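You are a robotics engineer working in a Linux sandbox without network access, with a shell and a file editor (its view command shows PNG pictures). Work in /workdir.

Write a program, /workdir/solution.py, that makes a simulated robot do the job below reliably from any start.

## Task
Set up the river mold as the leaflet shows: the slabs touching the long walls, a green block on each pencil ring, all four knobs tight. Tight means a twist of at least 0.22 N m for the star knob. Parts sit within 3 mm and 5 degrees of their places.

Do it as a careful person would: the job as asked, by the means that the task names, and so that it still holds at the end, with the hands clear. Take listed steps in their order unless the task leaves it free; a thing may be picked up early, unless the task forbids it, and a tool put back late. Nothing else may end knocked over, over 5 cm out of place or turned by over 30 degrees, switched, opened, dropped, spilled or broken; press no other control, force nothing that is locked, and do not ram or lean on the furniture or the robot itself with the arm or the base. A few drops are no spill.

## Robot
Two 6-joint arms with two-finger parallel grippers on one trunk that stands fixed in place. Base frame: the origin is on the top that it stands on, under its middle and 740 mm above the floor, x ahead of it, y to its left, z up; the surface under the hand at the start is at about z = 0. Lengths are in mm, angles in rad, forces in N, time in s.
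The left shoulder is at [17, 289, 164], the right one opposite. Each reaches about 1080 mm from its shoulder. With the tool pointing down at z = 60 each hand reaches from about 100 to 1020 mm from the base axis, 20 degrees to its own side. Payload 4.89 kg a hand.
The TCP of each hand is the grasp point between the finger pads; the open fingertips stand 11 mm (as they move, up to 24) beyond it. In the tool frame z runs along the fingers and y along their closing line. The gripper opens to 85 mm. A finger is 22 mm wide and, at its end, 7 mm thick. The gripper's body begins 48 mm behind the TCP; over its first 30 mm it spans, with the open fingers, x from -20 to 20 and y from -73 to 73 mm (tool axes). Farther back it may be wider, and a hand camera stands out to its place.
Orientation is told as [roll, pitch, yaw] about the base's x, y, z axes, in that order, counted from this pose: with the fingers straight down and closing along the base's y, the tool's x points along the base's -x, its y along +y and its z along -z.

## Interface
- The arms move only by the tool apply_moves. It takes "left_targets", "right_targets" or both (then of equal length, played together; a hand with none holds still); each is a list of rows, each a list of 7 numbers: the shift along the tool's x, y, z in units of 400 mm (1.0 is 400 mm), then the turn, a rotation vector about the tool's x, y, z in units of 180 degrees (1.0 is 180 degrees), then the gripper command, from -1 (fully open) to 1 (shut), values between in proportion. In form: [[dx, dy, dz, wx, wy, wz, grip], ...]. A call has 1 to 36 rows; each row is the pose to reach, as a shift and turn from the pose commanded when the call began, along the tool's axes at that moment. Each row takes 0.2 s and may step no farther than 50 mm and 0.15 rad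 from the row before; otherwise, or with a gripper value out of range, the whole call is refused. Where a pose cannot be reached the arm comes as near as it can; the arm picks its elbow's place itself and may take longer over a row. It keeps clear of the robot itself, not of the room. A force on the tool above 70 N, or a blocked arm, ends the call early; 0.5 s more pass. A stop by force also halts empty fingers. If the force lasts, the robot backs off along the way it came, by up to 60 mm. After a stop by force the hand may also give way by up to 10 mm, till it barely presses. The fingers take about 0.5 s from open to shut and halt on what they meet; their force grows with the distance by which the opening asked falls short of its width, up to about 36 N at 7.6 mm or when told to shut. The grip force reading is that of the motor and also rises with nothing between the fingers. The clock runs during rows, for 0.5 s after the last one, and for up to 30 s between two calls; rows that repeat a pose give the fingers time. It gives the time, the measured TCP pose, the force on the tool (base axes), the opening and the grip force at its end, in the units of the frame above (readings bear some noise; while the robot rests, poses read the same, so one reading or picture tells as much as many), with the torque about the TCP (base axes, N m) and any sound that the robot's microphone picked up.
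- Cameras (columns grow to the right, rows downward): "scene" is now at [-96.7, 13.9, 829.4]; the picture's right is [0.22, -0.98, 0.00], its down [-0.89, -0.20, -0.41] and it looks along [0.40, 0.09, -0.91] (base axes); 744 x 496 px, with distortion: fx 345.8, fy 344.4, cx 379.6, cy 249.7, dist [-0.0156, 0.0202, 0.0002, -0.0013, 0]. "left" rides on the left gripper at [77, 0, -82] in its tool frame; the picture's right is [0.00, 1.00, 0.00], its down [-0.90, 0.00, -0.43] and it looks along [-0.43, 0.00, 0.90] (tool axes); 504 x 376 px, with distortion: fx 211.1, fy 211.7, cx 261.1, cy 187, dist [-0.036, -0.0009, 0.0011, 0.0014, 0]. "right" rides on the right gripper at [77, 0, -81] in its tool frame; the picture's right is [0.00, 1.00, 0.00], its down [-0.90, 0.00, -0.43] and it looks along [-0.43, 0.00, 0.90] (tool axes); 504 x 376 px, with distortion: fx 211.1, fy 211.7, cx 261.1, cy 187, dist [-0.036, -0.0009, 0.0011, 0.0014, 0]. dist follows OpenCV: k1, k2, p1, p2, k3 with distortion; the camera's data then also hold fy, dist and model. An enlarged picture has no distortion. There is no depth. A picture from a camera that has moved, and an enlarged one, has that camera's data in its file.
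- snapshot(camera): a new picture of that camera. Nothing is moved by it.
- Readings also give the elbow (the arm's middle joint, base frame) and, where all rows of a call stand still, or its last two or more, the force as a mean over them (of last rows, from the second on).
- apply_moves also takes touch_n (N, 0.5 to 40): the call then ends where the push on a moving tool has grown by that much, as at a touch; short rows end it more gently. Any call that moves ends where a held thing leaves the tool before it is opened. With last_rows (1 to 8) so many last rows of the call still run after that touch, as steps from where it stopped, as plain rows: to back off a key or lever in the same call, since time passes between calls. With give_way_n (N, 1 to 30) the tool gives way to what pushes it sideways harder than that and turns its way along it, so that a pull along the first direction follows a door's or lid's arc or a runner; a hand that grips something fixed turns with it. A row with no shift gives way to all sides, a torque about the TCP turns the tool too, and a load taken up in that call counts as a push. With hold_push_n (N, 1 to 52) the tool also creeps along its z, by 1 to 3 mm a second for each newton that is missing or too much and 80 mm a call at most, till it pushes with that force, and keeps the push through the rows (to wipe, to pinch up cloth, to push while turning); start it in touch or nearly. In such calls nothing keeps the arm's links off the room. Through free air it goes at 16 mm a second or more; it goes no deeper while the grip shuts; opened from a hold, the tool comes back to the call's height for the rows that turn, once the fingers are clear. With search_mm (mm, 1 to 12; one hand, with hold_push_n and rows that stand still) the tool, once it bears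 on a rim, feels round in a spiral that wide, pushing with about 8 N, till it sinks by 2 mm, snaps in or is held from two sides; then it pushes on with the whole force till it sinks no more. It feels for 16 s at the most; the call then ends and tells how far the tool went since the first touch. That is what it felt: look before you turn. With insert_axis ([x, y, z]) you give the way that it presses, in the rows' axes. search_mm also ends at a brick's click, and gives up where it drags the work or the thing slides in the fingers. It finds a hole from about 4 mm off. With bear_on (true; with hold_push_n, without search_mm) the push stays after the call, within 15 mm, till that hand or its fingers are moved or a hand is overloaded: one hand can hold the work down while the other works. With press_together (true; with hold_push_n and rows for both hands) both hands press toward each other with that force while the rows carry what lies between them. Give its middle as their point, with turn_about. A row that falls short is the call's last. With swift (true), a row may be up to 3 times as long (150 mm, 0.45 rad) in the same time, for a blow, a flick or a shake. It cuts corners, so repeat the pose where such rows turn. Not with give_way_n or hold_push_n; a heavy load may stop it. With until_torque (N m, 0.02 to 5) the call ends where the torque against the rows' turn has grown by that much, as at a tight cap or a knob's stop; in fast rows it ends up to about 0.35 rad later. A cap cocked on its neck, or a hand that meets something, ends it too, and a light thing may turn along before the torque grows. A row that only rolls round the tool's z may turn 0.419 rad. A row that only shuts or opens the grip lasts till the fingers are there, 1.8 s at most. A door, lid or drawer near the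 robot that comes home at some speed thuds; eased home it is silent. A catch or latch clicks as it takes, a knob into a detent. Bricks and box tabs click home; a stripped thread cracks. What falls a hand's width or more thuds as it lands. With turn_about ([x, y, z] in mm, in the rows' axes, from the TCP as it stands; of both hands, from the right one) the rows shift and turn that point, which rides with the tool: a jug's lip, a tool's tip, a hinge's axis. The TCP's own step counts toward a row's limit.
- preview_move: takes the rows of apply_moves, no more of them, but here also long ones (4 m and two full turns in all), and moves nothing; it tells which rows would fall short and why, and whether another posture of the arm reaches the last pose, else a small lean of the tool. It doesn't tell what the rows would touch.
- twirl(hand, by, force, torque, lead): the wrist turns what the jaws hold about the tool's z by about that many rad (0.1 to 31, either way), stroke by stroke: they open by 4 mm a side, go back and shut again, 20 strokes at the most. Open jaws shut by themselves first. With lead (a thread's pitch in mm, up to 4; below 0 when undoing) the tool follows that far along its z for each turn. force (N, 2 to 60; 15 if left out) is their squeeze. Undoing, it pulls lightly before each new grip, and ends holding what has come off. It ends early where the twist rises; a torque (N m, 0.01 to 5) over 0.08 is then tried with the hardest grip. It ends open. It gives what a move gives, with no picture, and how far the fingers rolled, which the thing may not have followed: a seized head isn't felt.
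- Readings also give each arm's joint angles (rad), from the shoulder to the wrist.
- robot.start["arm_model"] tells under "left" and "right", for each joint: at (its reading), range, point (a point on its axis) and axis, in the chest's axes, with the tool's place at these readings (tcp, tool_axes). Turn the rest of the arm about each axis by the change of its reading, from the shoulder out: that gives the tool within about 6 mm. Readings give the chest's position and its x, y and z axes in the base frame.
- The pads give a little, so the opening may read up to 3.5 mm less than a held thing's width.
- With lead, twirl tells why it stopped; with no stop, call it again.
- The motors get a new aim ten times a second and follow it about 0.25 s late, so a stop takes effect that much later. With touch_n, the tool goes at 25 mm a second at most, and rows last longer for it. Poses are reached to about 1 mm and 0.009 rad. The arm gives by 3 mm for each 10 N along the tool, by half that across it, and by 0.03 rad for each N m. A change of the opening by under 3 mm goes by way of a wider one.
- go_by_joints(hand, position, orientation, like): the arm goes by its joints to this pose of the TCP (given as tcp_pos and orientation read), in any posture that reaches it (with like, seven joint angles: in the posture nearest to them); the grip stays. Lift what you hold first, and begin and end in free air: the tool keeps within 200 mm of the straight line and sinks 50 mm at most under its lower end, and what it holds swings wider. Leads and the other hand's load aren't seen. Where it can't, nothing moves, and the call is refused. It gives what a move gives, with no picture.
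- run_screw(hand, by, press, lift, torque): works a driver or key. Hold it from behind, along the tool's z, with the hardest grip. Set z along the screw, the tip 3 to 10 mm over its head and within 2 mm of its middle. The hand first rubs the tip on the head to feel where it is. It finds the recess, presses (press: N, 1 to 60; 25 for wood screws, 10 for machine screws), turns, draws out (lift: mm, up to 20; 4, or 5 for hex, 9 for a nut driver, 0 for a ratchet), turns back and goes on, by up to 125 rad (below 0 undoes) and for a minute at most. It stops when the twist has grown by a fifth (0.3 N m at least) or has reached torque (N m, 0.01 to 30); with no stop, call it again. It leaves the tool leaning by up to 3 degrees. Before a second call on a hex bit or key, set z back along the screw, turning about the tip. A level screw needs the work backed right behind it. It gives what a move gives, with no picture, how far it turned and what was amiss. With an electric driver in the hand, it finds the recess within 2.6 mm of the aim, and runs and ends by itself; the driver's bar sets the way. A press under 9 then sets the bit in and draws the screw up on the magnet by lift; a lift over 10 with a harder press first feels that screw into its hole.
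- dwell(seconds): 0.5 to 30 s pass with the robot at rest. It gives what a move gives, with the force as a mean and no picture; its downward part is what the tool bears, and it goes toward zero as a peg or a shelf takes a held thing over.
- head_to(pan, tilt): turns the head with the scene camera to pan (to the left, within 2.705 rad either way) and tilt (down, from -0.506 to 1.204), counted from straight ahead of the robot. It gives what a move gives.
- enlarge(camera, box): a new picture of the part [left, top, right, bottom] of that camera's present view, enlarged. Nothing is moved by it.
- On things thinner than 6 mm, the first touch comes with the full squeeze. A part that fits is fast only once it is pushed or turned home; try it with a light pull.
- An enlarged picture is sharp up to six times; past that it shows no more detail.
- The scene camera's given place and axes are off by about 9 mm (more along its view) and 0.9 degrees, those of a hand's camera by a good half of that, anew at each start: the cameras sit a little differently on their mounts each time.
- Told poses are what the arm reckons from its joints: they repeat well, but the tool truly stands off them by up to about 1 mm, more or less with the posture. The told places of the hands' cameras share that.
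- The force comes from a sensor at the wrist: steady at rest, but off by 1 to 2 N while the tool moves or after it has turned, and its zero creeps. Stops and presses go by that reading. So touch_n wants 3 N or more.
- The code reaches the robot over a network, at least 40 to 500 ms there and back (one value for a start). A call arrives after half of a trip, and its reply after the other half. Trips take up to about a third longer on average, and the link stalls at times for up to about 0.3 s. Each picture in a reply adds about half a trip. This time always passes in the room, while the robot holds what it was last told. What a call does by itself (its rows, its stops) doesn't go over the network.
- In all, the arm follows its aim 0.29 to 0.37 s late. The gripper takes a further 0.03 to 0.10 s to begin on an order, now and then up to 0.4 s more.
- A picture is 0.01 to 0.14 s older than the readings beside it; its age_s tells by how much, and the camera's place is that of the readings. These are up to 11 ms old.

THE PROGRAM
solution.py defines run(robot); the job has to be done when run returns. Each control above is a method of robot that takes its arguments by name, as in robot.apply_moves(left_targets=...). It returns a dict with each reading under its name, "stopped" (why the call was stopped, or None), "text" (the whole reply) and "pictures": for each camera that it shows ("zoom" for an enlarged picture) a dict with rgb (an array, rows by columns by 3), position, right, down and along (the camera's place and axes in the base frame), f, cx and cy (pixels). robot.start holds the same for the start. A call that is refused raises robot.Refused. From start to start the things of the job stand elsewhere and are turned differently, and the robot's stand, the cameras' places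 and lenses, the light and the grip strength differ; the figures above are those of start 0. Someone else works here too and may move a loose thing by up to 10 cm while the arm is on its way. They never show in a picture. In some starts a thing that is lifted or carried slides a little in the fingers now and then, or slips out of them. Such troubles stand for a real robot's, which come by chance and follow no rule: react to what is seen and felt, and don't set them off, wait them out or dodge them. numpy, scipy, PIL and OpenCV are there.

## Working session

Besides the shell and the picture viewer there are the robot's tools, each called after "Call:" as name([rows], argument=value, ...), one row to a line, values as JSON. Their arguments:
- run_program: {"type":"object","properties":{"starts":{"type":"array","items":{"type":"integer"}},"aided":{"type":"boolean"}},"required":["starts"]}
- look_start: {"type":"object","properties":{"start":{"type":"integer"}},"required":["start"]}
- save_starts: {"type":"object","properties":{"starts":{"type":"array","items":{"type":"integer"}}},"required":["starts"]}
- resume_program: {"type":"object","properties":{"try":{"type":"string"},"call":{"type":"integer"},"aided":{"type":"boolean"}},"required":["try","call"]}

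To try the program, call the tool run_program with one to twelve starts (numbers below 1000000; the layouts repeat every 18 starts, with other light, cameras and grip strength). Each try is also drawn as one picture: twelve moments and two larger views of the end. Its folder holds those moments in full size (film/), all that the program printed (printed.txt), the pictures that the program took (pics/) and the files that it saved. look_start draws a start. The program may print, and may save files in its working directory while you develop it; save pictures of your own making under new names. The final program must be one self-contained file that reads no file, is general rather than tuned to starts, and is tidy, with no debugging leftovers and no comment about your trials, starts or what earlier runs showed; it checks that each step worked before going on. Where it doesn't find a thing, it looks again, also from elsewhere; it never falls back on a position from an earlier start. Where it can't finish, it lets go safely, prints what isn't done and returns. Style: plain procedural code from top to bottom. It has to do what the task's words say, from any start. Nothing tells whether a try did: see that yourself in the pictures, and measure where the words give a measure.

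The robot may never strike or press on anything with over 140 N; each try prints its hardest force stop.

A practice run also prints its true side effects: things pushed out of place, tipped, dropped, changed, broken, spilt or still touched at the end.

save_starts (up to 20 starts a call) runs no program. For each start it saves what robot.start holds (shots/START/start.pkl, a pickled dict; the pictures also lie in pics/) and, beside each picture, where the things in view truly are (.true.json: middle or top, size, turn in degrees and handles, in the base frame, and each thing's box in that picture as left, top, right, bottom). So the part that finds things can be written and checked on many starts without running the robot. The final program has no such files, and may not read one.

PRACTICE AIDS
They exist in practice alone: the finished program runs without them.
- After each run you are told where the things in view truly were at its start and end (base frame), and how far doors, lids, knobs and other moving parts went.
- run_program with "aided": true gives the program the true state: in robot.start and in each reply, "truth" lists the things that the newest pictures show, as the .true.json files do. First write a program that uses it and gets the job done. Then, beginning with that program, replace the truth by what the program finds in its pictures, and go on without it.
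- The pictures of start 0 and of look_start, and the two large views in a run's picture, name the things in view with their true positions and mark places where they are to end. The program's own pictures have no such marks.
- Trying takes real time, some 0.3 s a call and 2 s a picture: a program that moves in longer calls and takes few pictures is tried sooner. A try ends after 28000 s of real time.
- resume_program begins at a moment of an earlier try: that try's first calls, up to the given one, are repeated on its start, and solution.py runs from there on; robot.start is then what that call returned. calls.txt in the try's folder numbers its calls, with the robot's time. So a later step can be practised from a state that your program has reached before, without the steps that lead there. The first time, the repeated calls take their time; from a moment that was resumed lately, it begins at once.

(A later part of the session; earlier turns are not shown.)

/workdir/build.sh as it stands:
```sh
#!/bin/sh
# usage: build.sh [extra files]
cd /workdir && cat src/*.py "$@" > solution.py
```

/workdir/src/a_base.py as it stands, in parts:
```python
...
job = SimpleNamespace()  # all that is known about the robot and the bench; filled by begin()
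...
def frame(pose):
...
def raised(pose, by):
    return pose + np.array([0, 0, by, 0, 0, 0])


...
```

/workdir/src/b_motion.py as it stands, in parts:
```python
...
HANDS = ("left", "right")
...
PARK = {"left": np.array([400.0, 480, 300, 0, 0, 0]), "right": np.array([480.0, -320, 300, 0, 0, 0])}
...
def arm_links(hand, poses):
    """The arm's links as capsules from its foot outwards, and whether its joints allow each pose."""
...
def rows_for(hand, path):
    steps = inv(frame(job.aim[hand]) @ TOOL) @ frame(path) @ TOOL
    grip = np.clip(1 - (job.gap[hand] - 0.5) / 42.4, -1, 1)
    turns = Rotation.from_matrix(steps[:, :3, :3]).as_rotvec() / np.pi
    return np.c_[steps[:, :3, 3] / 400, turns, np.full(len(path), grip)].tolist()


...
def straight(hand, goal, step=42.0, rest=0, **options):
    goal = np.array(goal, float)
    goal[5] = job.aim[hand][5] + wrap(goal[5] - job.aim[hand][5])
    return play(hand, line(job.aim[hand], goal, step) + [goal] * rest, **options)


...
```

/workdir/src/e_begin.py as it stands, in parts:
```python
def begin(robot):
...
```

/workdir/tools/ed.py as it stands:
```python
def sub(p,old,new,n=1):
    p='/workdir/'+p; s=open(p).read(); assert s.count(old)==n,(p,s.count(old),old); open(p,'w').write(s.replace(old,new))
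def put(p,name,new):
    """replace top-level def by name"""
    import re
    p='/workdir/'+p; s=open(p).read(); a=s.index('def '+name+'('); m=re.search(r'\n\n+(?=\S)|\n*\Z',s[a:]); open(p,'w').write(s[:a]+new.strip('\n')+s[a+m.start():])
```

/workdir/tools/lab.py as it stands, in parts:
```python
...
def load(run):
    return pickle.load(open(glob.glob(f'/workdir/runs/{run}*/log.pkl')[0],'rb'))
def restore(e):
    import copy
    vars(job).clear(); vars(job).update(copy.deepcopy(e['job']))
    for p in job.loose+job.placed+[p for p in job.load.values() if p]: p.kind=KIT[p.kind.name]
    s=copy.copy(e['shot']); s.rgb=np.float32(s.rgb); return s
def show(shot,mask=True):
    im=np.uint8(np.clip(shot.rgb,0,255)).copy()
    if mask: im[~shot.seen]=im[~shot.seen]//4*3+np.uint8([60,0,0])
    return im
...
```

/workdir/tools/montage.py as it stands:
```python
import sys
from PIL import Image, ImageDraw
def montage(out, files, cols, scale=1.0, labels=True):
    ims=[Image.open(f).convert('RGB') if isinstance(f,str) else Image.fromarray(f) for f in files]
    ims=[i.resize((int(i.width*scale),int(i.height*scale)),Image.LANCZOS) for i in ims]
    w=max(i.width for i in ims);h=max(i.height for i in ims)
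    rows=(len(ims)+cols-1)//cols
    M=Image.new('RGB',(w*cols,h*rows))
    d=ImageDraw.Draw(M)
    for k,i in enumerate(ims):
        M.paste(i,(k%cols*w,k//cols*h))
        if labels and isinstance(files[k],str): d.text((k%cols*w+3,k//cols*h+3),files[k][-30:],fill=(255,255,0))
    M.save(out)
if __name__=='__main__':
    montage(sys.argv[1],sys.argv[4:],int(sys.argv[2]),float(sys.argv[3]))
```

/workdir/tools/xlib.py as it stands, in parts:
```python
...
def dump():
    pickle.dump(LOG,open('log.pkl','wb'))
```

View /workdir/tmp/m1.png

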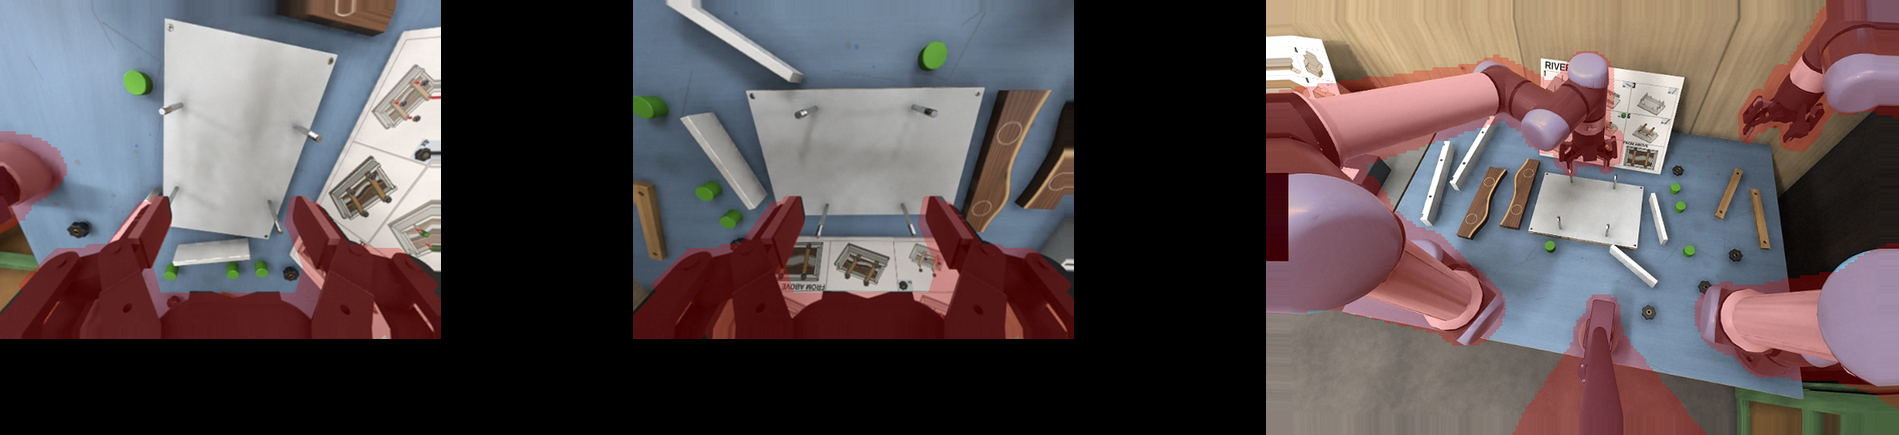

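Call:
run_program(starts=[1,2,4,15], aided=true)

```text
start 1: the program ran to its end; ended at 291 s after 170 calls; force stops 0; side effects: none; picture: runs/010_start1/film.png
truly, at the start (base frame, mm): walnut slab middle [392.0, 317.0, 10.0], turned 180.0 degrees; long wall middle [378.0, 582.0, 22.0], turned -171.0 degrees; short wall middle [366.0, -126.0, 22.0], turned -73.0 degrees; clamp bar middle [431.0, -441.0, 7.0], turned -86.0 degrees; walnut slab middle [336.0, 419.0, 10.0], turned -4.0 degrees; long wall middle [517.0, 507.0, 22.0], turned 173.0 degrees; short wall middle [202.0, -66.0, 22.0], turned -33.0 degrees; clamp bar middle [508.0, -351.0, 7.0], turned -111.0 degrees; hold-down block middle [279.0, -225.0, 12.0], turned -48.0 degrees; hold-down block middle [489.0, -176.0, 12.0], turned -33.0 degrees; hold-down block middle [222.0, 178.0, 12.0], turned -109.0 degrees; hold-down block middle [424.0, -194.0, 12.0], turned -179.0 degrees; star knob middle [84.0, -122.0, 10.0], turned -38.0 degrees; star knob middle [178.0, -272.0, 10.0], turned -122.0 degrees; star knob middle [289.0, -359.0, 10.0], turned -89.0 degrees; star knob middle [564.0, -182.0, 10.0], turned 22.0 degrees
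truly, at the end (base frame, mm): walnut slab middle [391.0, 316.0, 10.0], turned 179.0 degrees; long wall middle [379.0, 582.0, 22.0], turned -171.0 degrees; short wall middle [364.0, -125.0, 22.0], turned -73.0 degrees; clamp bar middle [431.0, -441.0, 7.0], turned -86.0 degrees; walnut slab middle [334.0, 421.0, 10.0], turned -5.0 degrees; long wall middle [516.0, 508.0, 22.0], turned 173.0 degrees; short wall middle [202.0, -66.0, 22.0], turned -33.0 degrees; clamp bar middle [509.0, -350.0, 7.0], turned -111.0 degrees; hold-down block middle [279.0, -224.0, 12.0], turned -48.0 degrees; hold-down block middle [490.0, -175.0, 12.0], turned -33.0 degrees; hold-down block middle [222.0, 178.0, 12.0], turned -109.0 degrees; hold-down block middle [424.0, -194.0, 12.0], turned -179.0 degrees; star knob middle [84.0, -122.0, 10.0], turned -38.0 degrees; star knob middle [178.0, -272.0, 10.0], turned -122.0 degrees; star knob middle [289.0, -359.0, 10.0], turned -89.0 degrees; star knob middle [564.0, -182.0, 10.0], turned 22.0 degrees
TROUBLE knob [ 178. -272.    0.    0.    0. -122.] no grasp -100.0 36.5
real 558 cpu 11 pictures 54

start 2: the program ran to its end; ended at 335 s after 198 calls; force stops 0; side effects: none; picture: runs/010_start2/film.png
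truly, at the start (base frame, mm): walnut slab middle [159.0, 273.0, 10.0], turned 17.0 degrees; long wall middle [425.0, 615.0, 22.0], turned 172.0 degrees; short wall middle [386.0, -98.0, 22.0], turned 79.0 degrees; clamp bar middle [552.0, -252.0, 7.0], turned -76.0 degrees; walnut slab middle [361.0, 394.0, 10.0], turned -1.0 degrees; long wall middle [514.0, 469.0, 22.0], turned 4.0 degrees; short wall middle [345.0, -186.0, 22.0], turned -103.0 degrees; clamp bar middle [349.0, -332.0, 7.0], turned -87.0 degrees; hold-down block middle [195.0, -25.0, 12.0], turned 63.0 degrees; hold-down block middle [231.0, 32.0, 12.0], turned 47.0 degrees; hold-down block middle [226.0, 93.0, 12.0], turned -164.0 degrees; hold-down block middle [492.0, -377.0, 12.0], turned -171.0 degrees; star knob middle [181.0, -94.0, 10.0], turned -148.0 degrees; star knob middle [398.0, -437.0, 10.0], turned 106.0 degrees; star knob middle [305.0, -262.0, 10.0], turned -56.0 degrees; star knob middle [151.0, -224.0, 10.0], turned -119.0 degrees
truly, at the end (base frame, mm): walnut slab middle [159.0, 273.0, 10.0], turned 17.0 degrees; long wall middle [423.0, 614.0, 22.0], turned 172.0 degrees; short wall middle [387.0, -98.0, 22.0], turned 79.0 degrees; clamp bar middle [551.0, -252.0, 7.0], turned -76.0 degrees; walnut slab middle [360.0, 393.0, 10.0], turned -1.0 degrees; long wall middle [514.0, 500.0, 10.0], turned 4.0 degrees; short wall middle [345.0, -187.0, 22.0], turned -103.0 degrees; clamp bar middle [349.0, -332.0, 7.0], turned -87.0 degrees; hold-down block middle [195.0, -26.0, 12.0], turned 67.0 degrees; hold-down block middle [231.0, 32.0, 12.0], turned 48.0 degrees; hold-down block middle [226.0, 93.0, 12.0], turned -164.0 degrees; hold-down block middle [492.0, -377.0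, 12.0], turned -171.0 degrees; star knob middle [283.0, 160.0, 93.0], turned -133.0 degrees; star knob middle [398.0, -437.0, 10.0], turned 106.0 degrees; star knob middle [305.0, -262.0, 10.0], turned -56.0 degrees; star knob middle [151.0, -224.0, 10.0], turned -119.0 degrees
TROUBLE knob [ 398. -437.    0.    0.    0.  106.] no grasp -38.03894833187527 85.1
real 635 cpu 14 pictures 64

start 4: the program ran to its end; ended at 454 s after 221 calls; force stops 0; side effects: none; picture: runs/010_start4/film.png
truly, at the start (base frame, mm): walnut slab middle [293.0, 304.0, 10.0], turned 5.0 degrees; long wall middle [403.0, 476.0, 22.0], turned -5.0 degrees; short wall middle [466.0, -409.0, 22.0], turned 81.0 degrees; clamp bar middle [486.0, -275.0, 7.0], turned -87.0 degrees; walnut slab middle [373.0, 400.0, 10.0], turned 0.0 degrees; long wall middle [431.0, 585.0, 22.0], turned -20.0 degrees; short wall middle [448.0, -175.0, 22.0], turned -90.0 degrees; clamp bar middle [468.0, -328.0, 7.0], turned -91.0 degrees; hold-down block middle [285.0, -165.0, 12.0], turned -169.0 degrees; hold-down block middle [610.0, -201.0, 12.0], turned 177.0 degrees; hold-down block middle [140.0, 97.0, 12.0], turned -147.0 degrees; hold-down block middle [170.0, 45.0, 12.0], turned 3.0 degrees; star knob middle [423.0, -131.0, 10.0], turned 173.0 degrees; star knob middle [100.0, -169.0, 10.0], turned -78.0 degrees; leaflet middle [615.0, 82.0, 133.0], turned -96.0 degrees
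truly, at the end (base frame, mm): walnut slab middle [293.0, 305.0, 10.0], turned 5.0 degrees; long wall middle [401.0, 477.0, 22.0], turned -5.0 degrees; short wall middle [465.0, -410.0, 22.0], turned 81.0 degrees; clamp bar middle [486.0, -275.0, 7.0], turned -87.0 degrees; walnut slab middle [373.0, 401.0, 10.0], turned 0.0 degrees; long wall middle [434.0, 585.0, 22.0], turned -20.0 degrees; short wall middle [449.0, -176.0, 22.0], turned -90.0 degrees; clamp bar middle [469.0, -329.0, 7.0], turned -91.0 degrees; hold-down block middle [285.0, -165.0, 12.0], turned -170.0 degrees; hold-down block middle [611.0, -201.0, 12.0], turned 176.0 degrees; hold-down block middle [140.0, 97.0, 12.0], turned -147.0 degrees; hold-down block middle [170.0, 45.0, 12.0], turned 3.0 degrees; star knob middle [426.0, -130.0, 10.0], turned 174.0 degrees; star knob middle [153.0, -311.0, 10.0], turned 109.0 degrees; star knob middle [207.0, -388.0, 10.0], turned -66.0 degrees; star knob middle [100.0, -169.0, 10.0], turned -78.0 degrees
TROUBLE knob [ 100. -169.    0.    0.    0.  -78.] no room for the right hand at [ 100. -170.  119.] 46.2
real 843 cpu 14 pictures 69

start 15: the program ran to its end; ended at 365 s after 221 calls; force stops 0; side effects: none; picture: runs/010_start15/film.png
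truly, at the start (base frame, mm): walnut slab middle [297.0, 317.0, 10.0], turned -180.0 degrees; short wall middle [532.0, -208.0, 22.0], turned -83.0 degrees; clamp bar middle [514.0, -306.0, 7.0], turned 83.0 degrees; walnut slab middle [275.0, 402.0, 10.0], turned -2.0 degrees; short wall middle [291.0, -372.0, 22.0], turned 8.0 degrees; clamp bar middle [242.0, -143.0, 7.0], turned -88.0 degrees; hold-down block middle [236.0, 100.0, 12.0], turned 167.0 degrees; hold-down block middle [184.0, -273.0, 12.0], turned 10.0 degrees; hold-down block middle [411.0, -392.0, 12.0], turned -113.0 degrees; hold-down block middle [316.0, -246.0, 12.0], turned 86.0 degrees; star knob middle [257.0, -212.0, 10.0], turned -8.0 degrees; star knob middle [397.0, -181.0, 10.0], turned -34.0 degrees; star knob middle [160.0, 49.0, 10.0], turned -67.0 degrees; star knob middle [172.0, -337.0, 10.0], turned 81.0 degrees; leaflet middle [637.0, 56.0, 133.0], turned -93.0 degrees
truly, at the end (base frame, mm): walnut slab middle [298.0, 329.0, 10.0], turned -180.0 degrees; long wall middle [321.0, 492.0, 22.0], turned 9.0 degrees; short wall middle [532.0, -208.0, 22.0], turned -83.0 degrees; clamp bar middle [515.0, -306.0, 7.0], turned 83.0 degrees; walnut slab middle [276.0, 403.0, 10.0], turned -3.0 degrees; long wall middle [428.0, 583.0, 22.0], turned -168.0 degrees; short wall middle [290.0, -372.0, 22.0], turned 8.0 degrees; clamp bar middle [243.0, -143.0, 7.0], turned -88.0 degrees; hold-down block middle [235.0, 100.0, 12.0], turned 167.0 degrees; hold-down block middle [184.0, -273.0, 12.0], turned 10.0 degrees; hold-down block middle [411.0, -392.0, 12.0], turned -113.0 degrees; hold-down block middle [316.0, -246.0, 12.0], turned 86.0 degrees; star knob middle [255.0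, -211.0, 10.0], turned -8.0 degrees; star knob middle [397.0, -181.0, 10.0], turned -35.0 degrees; star knob middle [160.0, 49.0, 10.0], turned -67.0 degrees; star knob middle [172.0, -337.0, 10.0], turned 81.0 degrees
   down at -0.6671577241429318 [0.2, 0.3, 0.7]
real 709 cpu 13 pictures 69
```

```bash
cd /workdir; ./pr 010 200
```

```text
== /workdir/runs/010_start1
bench [ -48. -504.  738.  686.] leaflet [548.69  84.     0.     0.     0.    -1.15]
left fix [-2.96 -2.18 10.63  0.17 -0.06  0.33] plate [367.69  90.9    0.     0.     0.    90.08] [-0.18 -0.23 -0.32]
right fix [ 0.51  5.07  0.55  0.3  -0.96  0.35] plate [368.25  88.85   0.     0.     0.    89.69] [-0.35  0.58  0.16]
16
long wall [ 378.  582.    0.    0.    0. -171.] True width 19.8 [0.4, -0.3, 0.1] 20.7
   held: expected [282.35  90.95 120.87] 90.18209009887532 [([282.0, 90.0, 121.0], 90.0, 0)] 19.8
   [46 apply_moves t=90.5] stopped in row 4 (left hand): the force on the tool changed by as much as was asked; the commanded pose now lies on the row's line, as far along as the tool got
   down at 0.29881811560361626 [0.5, -0.6, -2.4]
long wall [517. 507.   0.   0.   0. 173.] True width 19.8 [-0.8, -0.1, 1.4] 21.2
   held: expected [451.85  91.28 121.73] -90.04184156945976 [([452.0, 89.0, 121.0], -90.0, 0)] 19.8
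   [63 apply_moves t=119.0] stopped in row 4 (left hand): the force on the tool changed by as much as was asked; the commanded pose now lies on the row's line, as far along as the tool got
   down at 0.9665517712170697 [0.3, -0.2, -1.9]
short wall [ 366. -126.    0.    0.    0.   17.] True width 12.2 [-0.1, -0.3, 0.3] 21.0
   held: expected [369.13 227.15  91.06] -0.06611728567143697 [([368.0, 228.0, 91.0], -90.0, 1)] 12.2
   [81 apply_moves t=149.3] stopped in row 4 (right hand): the force on the tool changed by as much as was asked; the commanded pose now lies on the row's line, as far along as the tool got
   down at -0.26517551145766305 [0.2, 0.9, 0.6]
TROUBLE short wall [202. -66.   0.   0.   0.  57.] no room for the right hand at [202. -66. 140.] 21.1
slab [392. 317.   0.   0.   0. 180.] True width 48.0 [0.1, 0.2, 0.5] 20.7
   held: expected [346.53  91.19 114.7 ] 90.26949425476687 [([346.0, 91.0, 115.0], 90.0, 0)] 48.0
   [99 apply_moves t=179.9] stopped in row 4 (left hand): the force on the tool changed by as much as was asked; the commanded pose now lies on the row's line, as far along as the tool got
   down at 0.6561309284917449 [-0.3, -0.1, -1.7]
slab [336. 419.   0.   0.   0.  -4.] True width 47.7 [0.5, -0.3, -0.6] 20.5
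   held: expected [387.32  90.59 114.45] -89.96949538497076 [([388.0, 92.0, 111.0], -90.0, 4)] 47.7
   [116 apply_moves t=206.5] stopped in row 4 (left hand): the force on the tool changed by as much as was asked; the commanded pose now lies on the row's line, as far along as the tool got
   down at 1.9374271800412686 [-0.1, -0.8, 1.2]
block [ 279. -225.    0.    0.    0.  -48.] True width 29.4 [0.6, -0.1, 0.7] 20.7
   held: expected [314.8  160.35  93.52] -51.60413394680102 [([314.0, 161.0, 94.0], -52.0, 0)] 29.4
   [134 apply_moves t=237.2] stopped in row 4 (right hand): the force on the tool changed by as much as was asked; the commanded pose now lies on the row's line, as far along as the tool got
   down at -0.4153664386967755 [0.0, 0.8, 1.1]
block [ 489. -176.    0.    0.    0.  -33.] True width 30.1 [0.6, 0.2, 0.0] 20.6
   held: expected [315.64  21.69  91.85] -25.852651266488653 [([316.0, 23.0, 92.0], -26.0, 0)] 30.1
   [151 apply_moves t=261.3] stopped in row 4 (right hand): the force on the tool changed by as much as was asked; the commanded pose now lies on the row's line, as far along as the tool got
   down at 0.3209941694553109 [-1.0, -0.2, 0.7]
TROUBLE bar [ 431. -441.    0.    0.    0.    4.] no grasp -19.837593541495167 39.7
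bar [ 508. -351.    0.    0.    0.  -21.] True width 25.9 [0.1, 0.2, -0.2] 20.4
   held: expected [367.81  20.73 111.23] -0.11512076939794828 [([368.0, 22.0, 111.0], -90.0, 1)] 25.9
   [168 apply_moves t=288.0] stopped in row 4 (right hand): the force on the tool changed by as much as was asked; the commanded pose now lies on the row's line, as far along as the tool got
   down at 0.46360577228292144 [-0.3, -0.1, -0.5]
TROUBLE knob [  84. -122.    0.    0.    0.  -38.] no grasp -14.786073190647365 36.5
TROUBLE knob [ 178. -272.    0.    0.    0. -122.] no grasp -100.0 36.5
real 558 cpu 11 pictures 54
== /workdir/runs/010_start15
bench [ -48. -506.  740.  686.] leaflet [542.62  62.     0.     0.     0.    -2.29]
left fix [ 4.02 -2.36  1.42  0.29  0.06 -0.13] plate [367.62  91.27   0.     0.     0.    90.31] [ 0.08 -0.42 -0.22]
right fix [ 2.09  0.36 12.49 -0.1   0.08 -0.22] plate [369.24  90.61   0.     0.     0.    90.07] [-0.34  0.01  0.18]
16
long wall [323. 493.   0.   0.   0.   8.] True width 20.0 [0.1, 0.6, 0.5] 21.9
   held: expected [282.21  91.46 121.47] 90.0434840525485 [([282.0, 91.0, 121.0], 90.0, 0)] 20.0
   [46 apply_moves t=91.0] stopped in row 4 (left hand): the force on the tool changed by as much as was asked; the commanded pose now lies on the row's line, as far along as the tool got
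   down at -0.0903612985574469 [0.3, 0.0, -2.7]
long wall [ 431.  584.    0.    0.    0. -168.] True width 20.0 [0.1, 0.0, -0.1] 22.0
   held: expected [451.24  92.49 124.66] -89.8512308117421 [([451.0, 91.0, 124.0], -90.0, 1)] 20.0
   [63 apply_moves t=117.9] stopped in row 2 (left hand): the force on the tool changed by as much as was asked; the commanded pose now lies on the row's line, as far along as the tool got
   down at 8.926356524570146 [0.0, 0.0, -2.1]
short wall [ 532. -208.    0.    0.    0.    7.] True width 12.0 [0.0, 0.1, -0.4] 21.7
   held: expected [366.53 226.81  91.43] 0.3711615033628954 [([367.0, 226.0, 86.0], -90.0, 1)] 12.0
   [81 apply_moves t=149.6] stopped in row 4 (right hand): the force on the tool changed by as much as was asked; the commanded pose now lies on the row's line, as far along as the tool got
   down at 6.116331999395676 [-0.1, 0.3, 0.6]
short wall [ 291. -372.    0.    0.    0.   98.] True width 12.0 [-0.1, 0.2, 0.2] 21.9
   held: expected [367.42 -44.38  91.3 ] -179.89131561019832 [([366.0, -44.0, 86.0], 90.0, 0)] 12.0
   [98 apply_moves t=175.3] stopped in row 3 (right hand): the force on the tool changed by as much as was asked; the commanded pose now lies on the row's line, as far along as the tool got
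   down at 5.580909184632937 [0.2, -0.5, 0.8]
   [107 apply_moves t=190.3] left hand out of reach, approached as far as the arm can: row 4 (row 4: the arm would meet the robot's body; short by 7.0 mm and 0.0 rad)
slab [ 297.  317.    0.    0.    0. -180.] False width 0.0 [-1.7, -2.6, 10.0] 12.0
   [110 apply_moves t=193.5] stopped in row 2 (left hand): the held thing left the tool; the commanded pose is now the measured one
   held: expected [345.42  91.02 115.24] 90.31620202675056 [] 0.0
   [115 apply_moves t=204.5] left hand out of reach, approached as far as the arm can: row 2 (row 2: the arm would meet the robot's body; short by 5.0 mm and 0.0 rad)
   [116 apply_moves t=205.6] left hand out of reach, approached as far as the arm can: row 2 (row 2: the arm would meet the robot's body; short by 5.0 mm and 0.0 rad)
   down at 15.31416901452861 [-3.3, -0.2, 7.7]
   [124 apply_moves t=216.9] left hand out of reach, approached as far as the arm can: row 5 (row 5: the arm would meet the robot's body; short by 6.0 mm and 0.0 rad)
slab [275. 402.   0.   0.   0.  -2.] False width 48.0 [1.0, -0.1, -0.7] 21.3
   held: expected [388.7   91.92 116.71] -89.65078432056994 [([389.0, 89.0, 112.0], -90.0, 17)] 48.0
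   [133 apply_moves t=230.3] left hand out of reach, approached as far as the arm can: row 2 (row 2: the arm would meet the robot's body; short by 3.0 mm and 0.0 rad)
   down at 6.304432677566133 [0.3, 0.5, -1.0]
block [236. 100.   0.   0.   0. 167.] True width 30.0 [0.1, -0.1, 1.0] 22.1
   held: expected [314.69 161.12  91.26] 154.41101297153307 [([314.0, 161.0, 91.0], 155.0, 1)] 30.0
   [151 apply_moves t=257.9] stopped in row 4 (right hand): the force on the tool changed by as much as was asked; the commanded pose now lies on the row's line, as far along as the tool got
   down at 0.22975660714496726 [0.0, 0.0, 0.3]
TROUBLE block [ 184. -273.    0.    0.    0.   10.] no grasp -100.0 39.6
bar [ 514. -306.    0.    0.    0.  173.] True width 26.0 [-0.4, 0.1, 0.6] 22.0
   held: expected [367.7  161.35 109.45] 179.91438226478547 [([368.0, 161.0, 110.0], 90.0, 0)] 26.0
   down at -3.0 [0.5, 0.2, 1.5]
bar [ 242. -143.    0.    0.    0.    2.] True width 26.0 [0.7, 0.4, 0.1] 22.4
   held: expected [367.55  21.22 109.43] -0.06436981863785235 [([368.0, 21.0, 109.0], -90.0, 0)] 26.0
   [185 apply_moves t=312.2] stopped in row 4 (right hand): the force on the tool changed by as much as was asked; the commanded pose now lies on the row's line, as far along as the tool got
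   down at 0.19152905030310308 [-0.3, -0.2, 2.7]
knob [ 257. -212.    0.    0.    0.   -8.] True width 35.6 [0.3, 0.0, 0.4] 22.1
   held: expected [282.34 159.84 112.14] -12.849367592254687 [([282.0, 160.0, 113.0], -13.0, 1)] 35.6
   [202 apply_moves t=338.6] stopped in row 4 (right hand): the force on the tool changed by as much as was asked; the commanded pose now lies on the row's line, as far along as the tool got
   down at -0.13899071210470026 [0.2, 0.4, 0.5]
knob [ 397. -181.    0.    0.    0.  -34.] True width 36.4 [0.1, -0.3, -0.1] 21.8
   held: expected [283.9   22.23 113.55] -38.731658557399015 [([283.0, 21.0, 114.0], -40.0, 2)] 36.4
   [219 apply_moves t=362.6] stopped in row 4 (right hand): the force on the tool changed by as much as was asked; the commanded pose now lies on the row's line, as far along as the tool got
   down at -0.6671577241429318 [0.2, 0.3, 0.7]
real 709 cpu 13 pictures 69
== /workdir/runs/010_start2
bench [ -48. -506.  738.  686.] leaflet [515.63 106.     0.     0.     0.    -1.15]
left fix [ 0.31  7.43 -5.75  0.35  0.1  -0.25] plate [367.63  90.74   0.     0.     0.    90.  ] [ 0.27 -0.05 -0.29]
right fix [ 4.29 -1.89 -3.56 -0.18  0.05 -0.6 ] plate [368.77  90.38   0.     0.     0.    89.72] [-0.37 -0.46  0.24]
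16
long wall [425. 615.   0.   0.   0. 172.] True width 20.0 [0.0, -0.1, -0.1] 44.6
   held: expected [282.8   92.2  121.61] 89.82621442555465 [([283.0, 93.0, 122.0], 90.0, 1)] 20.0
   [46 apply_moves t=92.2] stopped in row 4 (left hand): the force on the tool changed by as much as was asked; the commanded pose now lies on the row's line, as far along as the tool got
   down at -0.7024416432641161 [-0.4, 0.2, -2.0]
long wall [514. 469.   0.   0.   0.   4.] True width 20.0 [0.4, 0.0, 0.0] 44.1
   [58 apply_moves t=110.0] heard: thud | stopped in row 8 (left hand): the held thing left the tool; the commanded pose is now the measured one
TROUBLE long wall [514. 469.   0.   0.   0.   4.] the left hand stopped on its way: stopped in row 8 (left hand): the held thing left the tool; the commanded pose is now the measured one 0.0
[{'name': 'long wall', 'centre': [423.0, 614.0, 22.0], 'size': [300.0, 20.0, 44.0], 'yaw': 172.0, 'tilt': 0, 'foot_top_z': [0.0, 44.0]}, {'name': 'long wall', 'centre': [514.0, 500.0, 10.0], 'size': [
MOVED long wall [514. 469.   0.   0.   0.   4.] [514. 500.   0.   0.   0.   4.] lost long wall 114.0
short wall [386. -98.   0.   0.   0. 169.] True width 12.1 [0.4, -0.5, 0.8] 44.7
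   held: expected [368.6  226.63  92.17] 179.62233630061394 [([368.0, 226.0, 92.0], 90.0, 0)] 12.1
   [77 apply_moves t=141.0] stopped in row 4 (right hand): the force on the tool changed by as much as was asked; the commanded pose now lies on the row's line, as far along as the tool got
   down at 0.4961607422458698 [0.1, -0.3, -0.1]
short wall [ 345. -186.    0.    0.    0.  -13.] True width 12.1 [0.1, 0.4, 0.7] 44.6
   held: expected [367.22 -44.89  92.32] 0.12494525218641672 [([367.0, -45.0, 93.0], -90.0, 0)] 12.1
   [94 apply_moves t=163.7] stopped in row 4 (right hand): the force on the tool changed by as much as was asked; the commanded pose now lies on the row's line, as far along as the tool got
   down at -0.2846819888263781 [-1.1, 0.4, -0.2]
TROUBLE slab [159. 273.   0.   0.   0.  17.] no grasp -100.0 84.5
slab [361. 394.   0.   0.   0.  -1.] True width 47.5 [0.4, 0.2, -0.2] 44.3
   held: expected [390.28  91.48 114.74] -90.06327252876137 [([391.0, 92.0, 115.0], -90.0, 0)] 47.5
   [112 apply_moves t=193.7] stopped in row 4 (left hand): the force on the tool changed by as much as was asked; the commanded pose now lies on the row's line, as far along as the tool got
   down at 0.15270956800587498 [0.2, 0.3, -1.8]
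block [195. -25.   0.   0.   0.  63.] True width 29.7 [-0.2, 0.1, 0.3] 44.7
   held: expected [313.83 160.9   92.14] 51.561198880777205 [([314.0, 160.0, 92.0], 52.0, 0)] 29.7
   [130 apply_moves t=226.5] stopped in row 4 (right hand): the force on the tool changed by as much as was asked; the commanded pose now lies on the row's line, as far along as the tool got
   down at 1.4970748961278417 [-0.1, 0.7, 0.3]
block [231.  32.   0.   0.   0.  47.] True width 29.7 [-0.6, 0.9, 0.4] 44.9
   held: expected [313.68  19.65  91.71] 51.480363232044255 [([313.0, 19.0, 91.0], 52.0, 1)] 29.7
   [147 apply_moves t=250.4] stopped in row 4 (right hand): the force on the tool changed by as much as was asked; the commanded pose now lies on the row's line, as far along as the tool got
   down at 0.18024300712026076 [-0.4, 0.3, 0.4]
bar [ 552. -252.    0.    0.    0.   14.] True width 26.0 [0.2, -0.2, -0.2] 44.7
   held: expected [368.6  161.72 109.37] -0.09555942353819082 [([368.0, 161.0, 109.0], -90.0, 0)] 26.0
   [164 apply_moves t=282.5] stopped in row 4 (right hand): the force on the tool changed by as much as was asked; the commanded pose now lies on the row's line, as far along as the tool got
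   down at 0.21274571012618182 [1.0, -0.4, 1.6]
bar [ 349. -332.    0.    0.    0.    3.] True width 26.0 [0.3, 0.1, 0.5] 44.7
   held: expected [366.81  21.36 108.32] 0.1944565695658786 [([366.0, 21.0, 108.0], -90.0, 1)] 26.0
   [181 apply_moves t=309.8] stopped in row 4 (right hand): the force on the tool changed by as much as was asked; the commanded pose now lies on the row's line, as far along as the tool got
   down at 0.6071657610900658 [0.1, -0.2, -0.6]
knob [ 181.  -94.    0.    0.    0. -148.] True width 36.3 [-0.2, -0.1, 1.1] 44.6
   held: expected [282.16 162.37 111.94] -141.28666495926316 [([283.0, 161.0, 112.0], -141.0, 2)] 36.3
TROUBLE knob [ 181.  -94.    0.    0.    0. -148.] no room for the right hand at [181. -95.  89.] 36.3
[{'name': 'star knob', 'centre': [283.0, 160.0, 93.0], 'size': [37.0, 37.0, 19.0], 'yaw': -133.0, 'tilt': 0, 'foot_top_z': [83.0, 102.0]}, {'name': 'star knob', 'centre': [398.0, -437.0, 10.0], 'size'
TROUBLE knob [ 398. -437.    0.    0.    0.  106.] no grasp -38.03894833187527 85.1
real 635 cpu 14 pictures 64
== /workdir/runs/010_start4
bench [ -48. -504.  736.  686.] leaflet [518.71  88.     0.     0.     0.    -4.58]
left fix [-6.44 -0.52 -6.59 -0.05 -0.12  0.24] plate [367.71  89.81   0.     0.     0.    90.15] [ 0.05  0.38 -0.08]
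right fix [ 3.47  2.16  1.21  0.14 -0.19  0.19] plate [366.75  90.94   0.     0.     0.    90.1 ] [ 0.24 -0.23  0.39]
16
long wall [403. 476.   0.   0.   0.  -5.] True width 20.0 [0.6, 1.3, 0.4] 40.9
   held: expected [282.51  89.94 121.33] 89.95421165138329 [([282.0, 89.0, 121.0], 90.0, 0)] 20.0
   [46 apply_moves t=107.1] stopped in row 4 (left hand): the force on the tool changed by as much as was asked; the commanded pose now lies on the row's line, as far along as the tool got
   down at -0.1765191139676645 [-0.4, -0.5, -3.0]
long wall [431. 585.   0.   0.   0. -20.] True width 20.0 [-0.4, -0.5, -0.5] 41.0
   held: expected [454.52  90.34 119.07] -89.36461522852656 [([455.0, 90.0, 120.0], -89.0, 1)] 20.0
   [63 apply_moves t=141.0] stopped in row 4 (left hand): the force on the tool changed by as much as was asked; the commanded pose now lies on the row's line, as far along as the tool got
   down at -0.28618660686606034 [0.2, 0.3, -2.1]
short wall [ 466. -409.    0.    0.    0.  171.] True width 11.8 [0.4, -0.3, 0.4] 40.9
   held: expected [365.25 225.4   89.76] -179.80955461202072 [([365.0, 225.0, 90.0], 90.0, 1)] 11.8
   [81 apply_moves t=180.9] stopped in row 4 (right hand): the force on the tool changed by as much as was asked; the commanded pose now lies on the row's line, as far along as the tool got
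   down at 0.13891868846540945 [0.4, -0.3, 0.1]
short wall [ 448. -175.    0.    0.    0.    0.] True width 11.8 [-0.2, -0.4, -0.1] 40.6
   held: expected [367.1  -46.17  91.95] 0.24928454201804592 [([367.0, -47.0, 92.0], -90.0, 0)] 11.8
   [98 apply_moves t=209.6] stopped in row 4 (right hand): the force on the tool changed by as much as was asked; the commanded pose now lies on the row's line, as far along as the tool got
   down at 0.22356532809473606 [0.2, -0.2, 0.9]
slab [293. 304.   0.   0.   0.   5.] True width 48.1 [-0.4, -0.5, 1.2] 40.4
   held: expected [346.82  90.34 114.51] 90.27580426268942 [([346.0, 90.0, 115.0], 90.0, 0)] 47.7
   [116 apply_moves t=245.6] stopped in row 4 (left hand): the force on the tool changed by as much as was asked; the commanded pose now lies on the row's line, as far along as the tool got
   down at 0.18378975439343037 [0.2, -0.4, -1.3]
slab [373. 400.   0.   0.   0.   0.] True width 47.7 [-0.9, 1.0, 2.3] 40.6
   held: expected [389.29  90.07 114.58] -89.94417141264799 [([390.0, 91.0, 114.0], -90.0, 0)] 47.7
   [133 apply_moves t=278.0] stopped in row 4 (left hand): the force on the tool changed by as much as was asked; the commanded pose now lies on the row's line, as far along as the tool got
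   down at 1.2732112699537552 [0.8, -0.4, -2.5]
block [ 285. -165.    0.    0.    0. -169.] True width 30.0 [0.0, 0.0, -0.1] 40.9
   held: expected [312.38 159.59  92.63] -179.64477074590323 [([313.0, 159.0, 93.0], 180.0, 1)] 30.0
   [151 apply_moves t=314.0] stopped in row 4 (right hand): the force on the tool changed by as much as was asked; the commanded pose now lies on the row's line, as far along as the tool got
   down at -0.31604014259213287 [0.1, 0.0, 1.1]
block [ 610. -201.    0.    0.    0.  177.] True width 29.6 [-0.4, -0.4, -0.3] 40.3
   held: expected [314.39  19.48  92.31] 102.90903714483365 [([317.0, 19.0, 92.0], 102.0, 0)] 29.6
   [168 apply_moves t=349.8] stopped in row 4 (right hand): the force on the tool changed by as much as was asked; the commanded pose now lies on the row's line, as far along as the tool got
   down at 0.08289522871551114 [0.1, 0.9, 0.9]
bar [ 486. -275.    0.    0.    0.    3.] True width 25.9 [0.1, 0.3, 0.4] 40.8
   held: expected [365.36 158.58 109.64] 0.2971901958000846 [([365.0, 158.0, 110.0], -89.0, 0)] 25.9
   [185 apply_moves t=384.8] stopped in row 4 (right hand): the force on the tool changed by as much as was asked; the commanded pose now lies on the row's line, as far along as the tool got
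   down at -0.06326339049574514 [-0.1, -0.8, 0.3]
bar [ 468. -328.    0.    0.    0.   -1.] True width 25.9 [0.2, 0.1, -0.2] 40.8
   held: expected [367.98  19.51 109.4 ] -0.06588083621637461 [([368.0, 19.0, 110.0], -90.0, 0)] 25.9
   [202 apply_moves t=417.2] stopped in row 4 (right hand): the force on the tool changed by as much as was asked; the commanded pose now lies on the row's line, as far along as the tool got
   down at -0.40260775403253035 [0.6, 0.2, 0.6]
knob [ 423. -131.    0.    0.    0.  173.] True width 36.3 [0.2, -0.4, 0.3] 40.7
   held: expected [281.8  156.74 112.96] -115.78430236550068 [([282.0, 157.0, 113.0], -115.0, 0)] 36.3
   [219 apply_moves t=450.3] stopped in row 4 (right hand): the force on the tool changed by as much as was asked; the commanded pose now lies on the row's line, as far along as the tool got
   down at -0.36838495544760264 [0.7, 0.2, 0.5]
TROUBLE knob [ 100. -169.    0.    0.    0.  -78.] no room for the right hand at [ 100. -170.  119.] 46.2
real 843 cpu 14 pictures 69
```

```bash
cd /workdir
./py - <<'E'
from lab import *
L=load('010_start15'); ims=[]
seen=set()
for e in L:
    t=e['tag']
    if t.split(' ')[0] in('hover','pre','held','heldzoom') and t not in seen and not(e['call']<120 and 'slab' in t):
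        seen.add(t); s=restore(e); ims.append(show(s))
montage('tmp/m1.png',ims,4,.72)
E
```

```text
(no output)
```

View /workdir/tmp/m1.png

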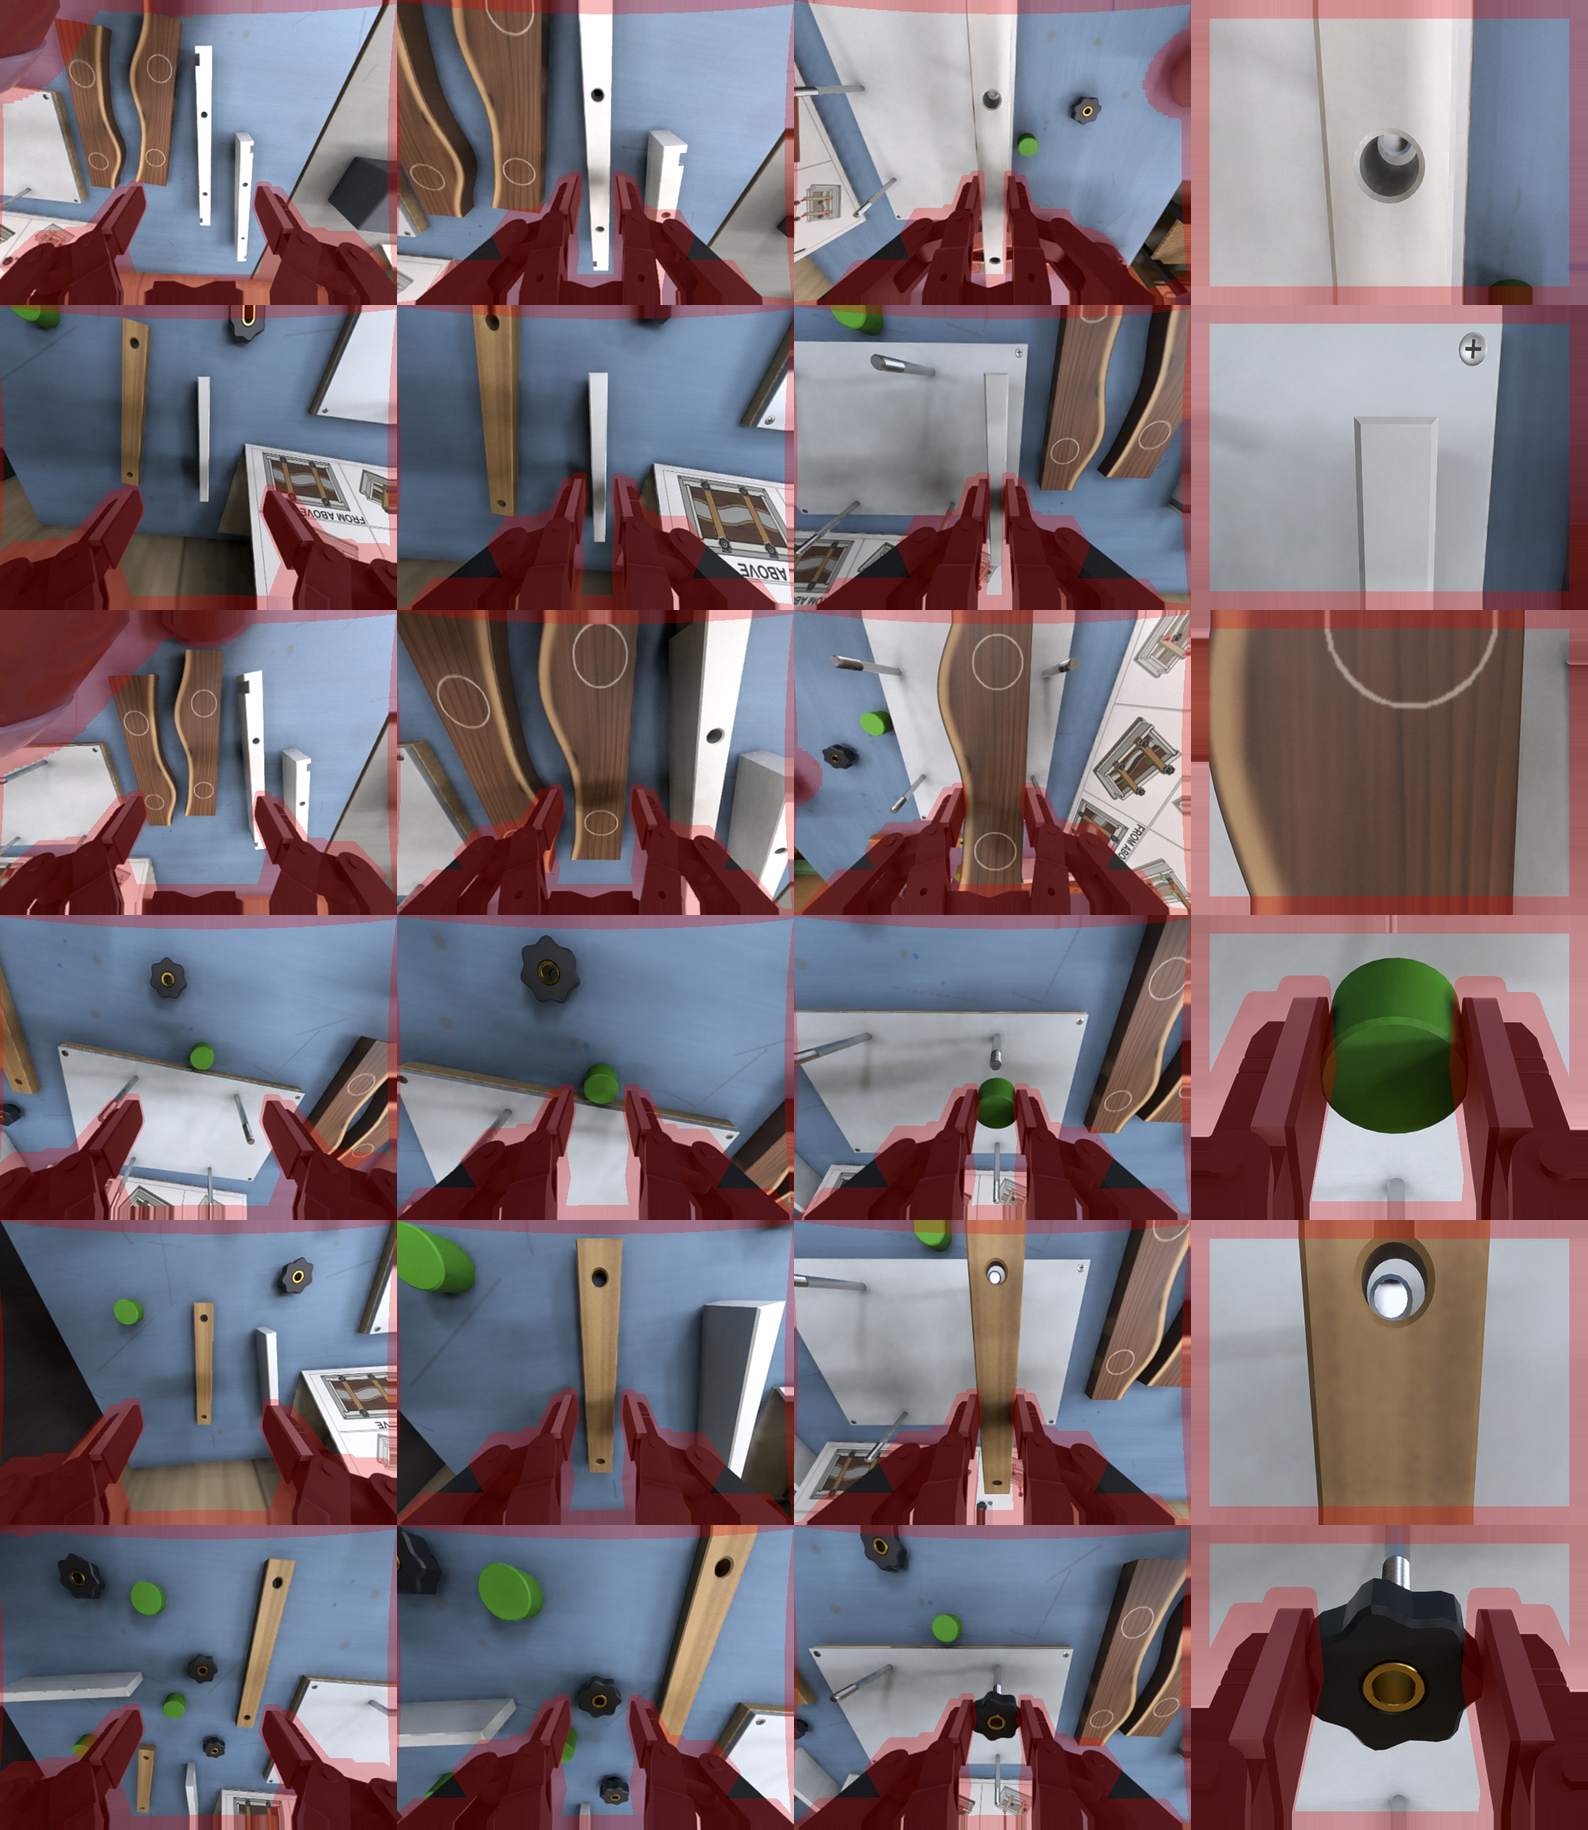

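```bash
cd /workdir && cat > tools/probe.py <<'E'
def run(robot):
    begin(robot)
    for h in HANDS: straight(h,PARK[h],rest=2)
    rng=np.random.default_rng(int(robot.start['left_tcp_pos'][0]*10)); out=[]
    while len(out)<350:
        h='right' if rng.random()<.75 else 'left'; side=1 if h=='right' else -1
        az=side*rng.uniform(-.4,1.8); u=np.array([np.cos(az),np.sin(az)])
        ori=[0,rng.choice([0,0,1,1,1,1])*rng.uniform(-1.1,1.1),rng.uniform(-2.6,2.6)+side*.4]
        z=rng.choice([25,25,40,80,140])
        if rng.random()<.2:
            az=rng.uniform(-1.6,1); u=np.array([np.cos(az),np.sin(az)]); A=np.r_[u*240,z,ori];B=np.r_[u*30,z,ori]
        else:
            far=340-242*frame(np.r_[0,0,0,ori])[:2,2]@u
            A=np.r_[job.base[h][:2]+u*max(far,230),z,ori];B=np.r_[job.base[h][:2]+u*max(far-180,60),z,ori]
        path=list(np.linspace(A,B,32)); 
        if not arm_links(h,np.array(path[:1]))[1][0]: continue
        path=list(np.linspace(job.aim[h],raised(A,60),5)[1:])+path
        r=robot.r.preview_move(**{h+'_targets':rows_for(h,path)})
        out.append((h,np.array(path),r['text']))
    pickle.dump(out,open('prev.pkl','wb'))
E
./build.sh tools/probe.py tools/dev.py && ./py -c "import solution"; ./py - <<'E'
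import pickle
d=pickle.load(open('shots/0/start.pkl','rb')); print(d['arm_model']['right']['range'])
E
```

```text
[[-2.96706, 2.96706], [-1.65806, 1.95477], [0.0, 0.0], [0.03491, 2.86234], [-1.15192, 4.76475], [-2.96706, 2.96706], [-3.05433, 3.05433]]
```

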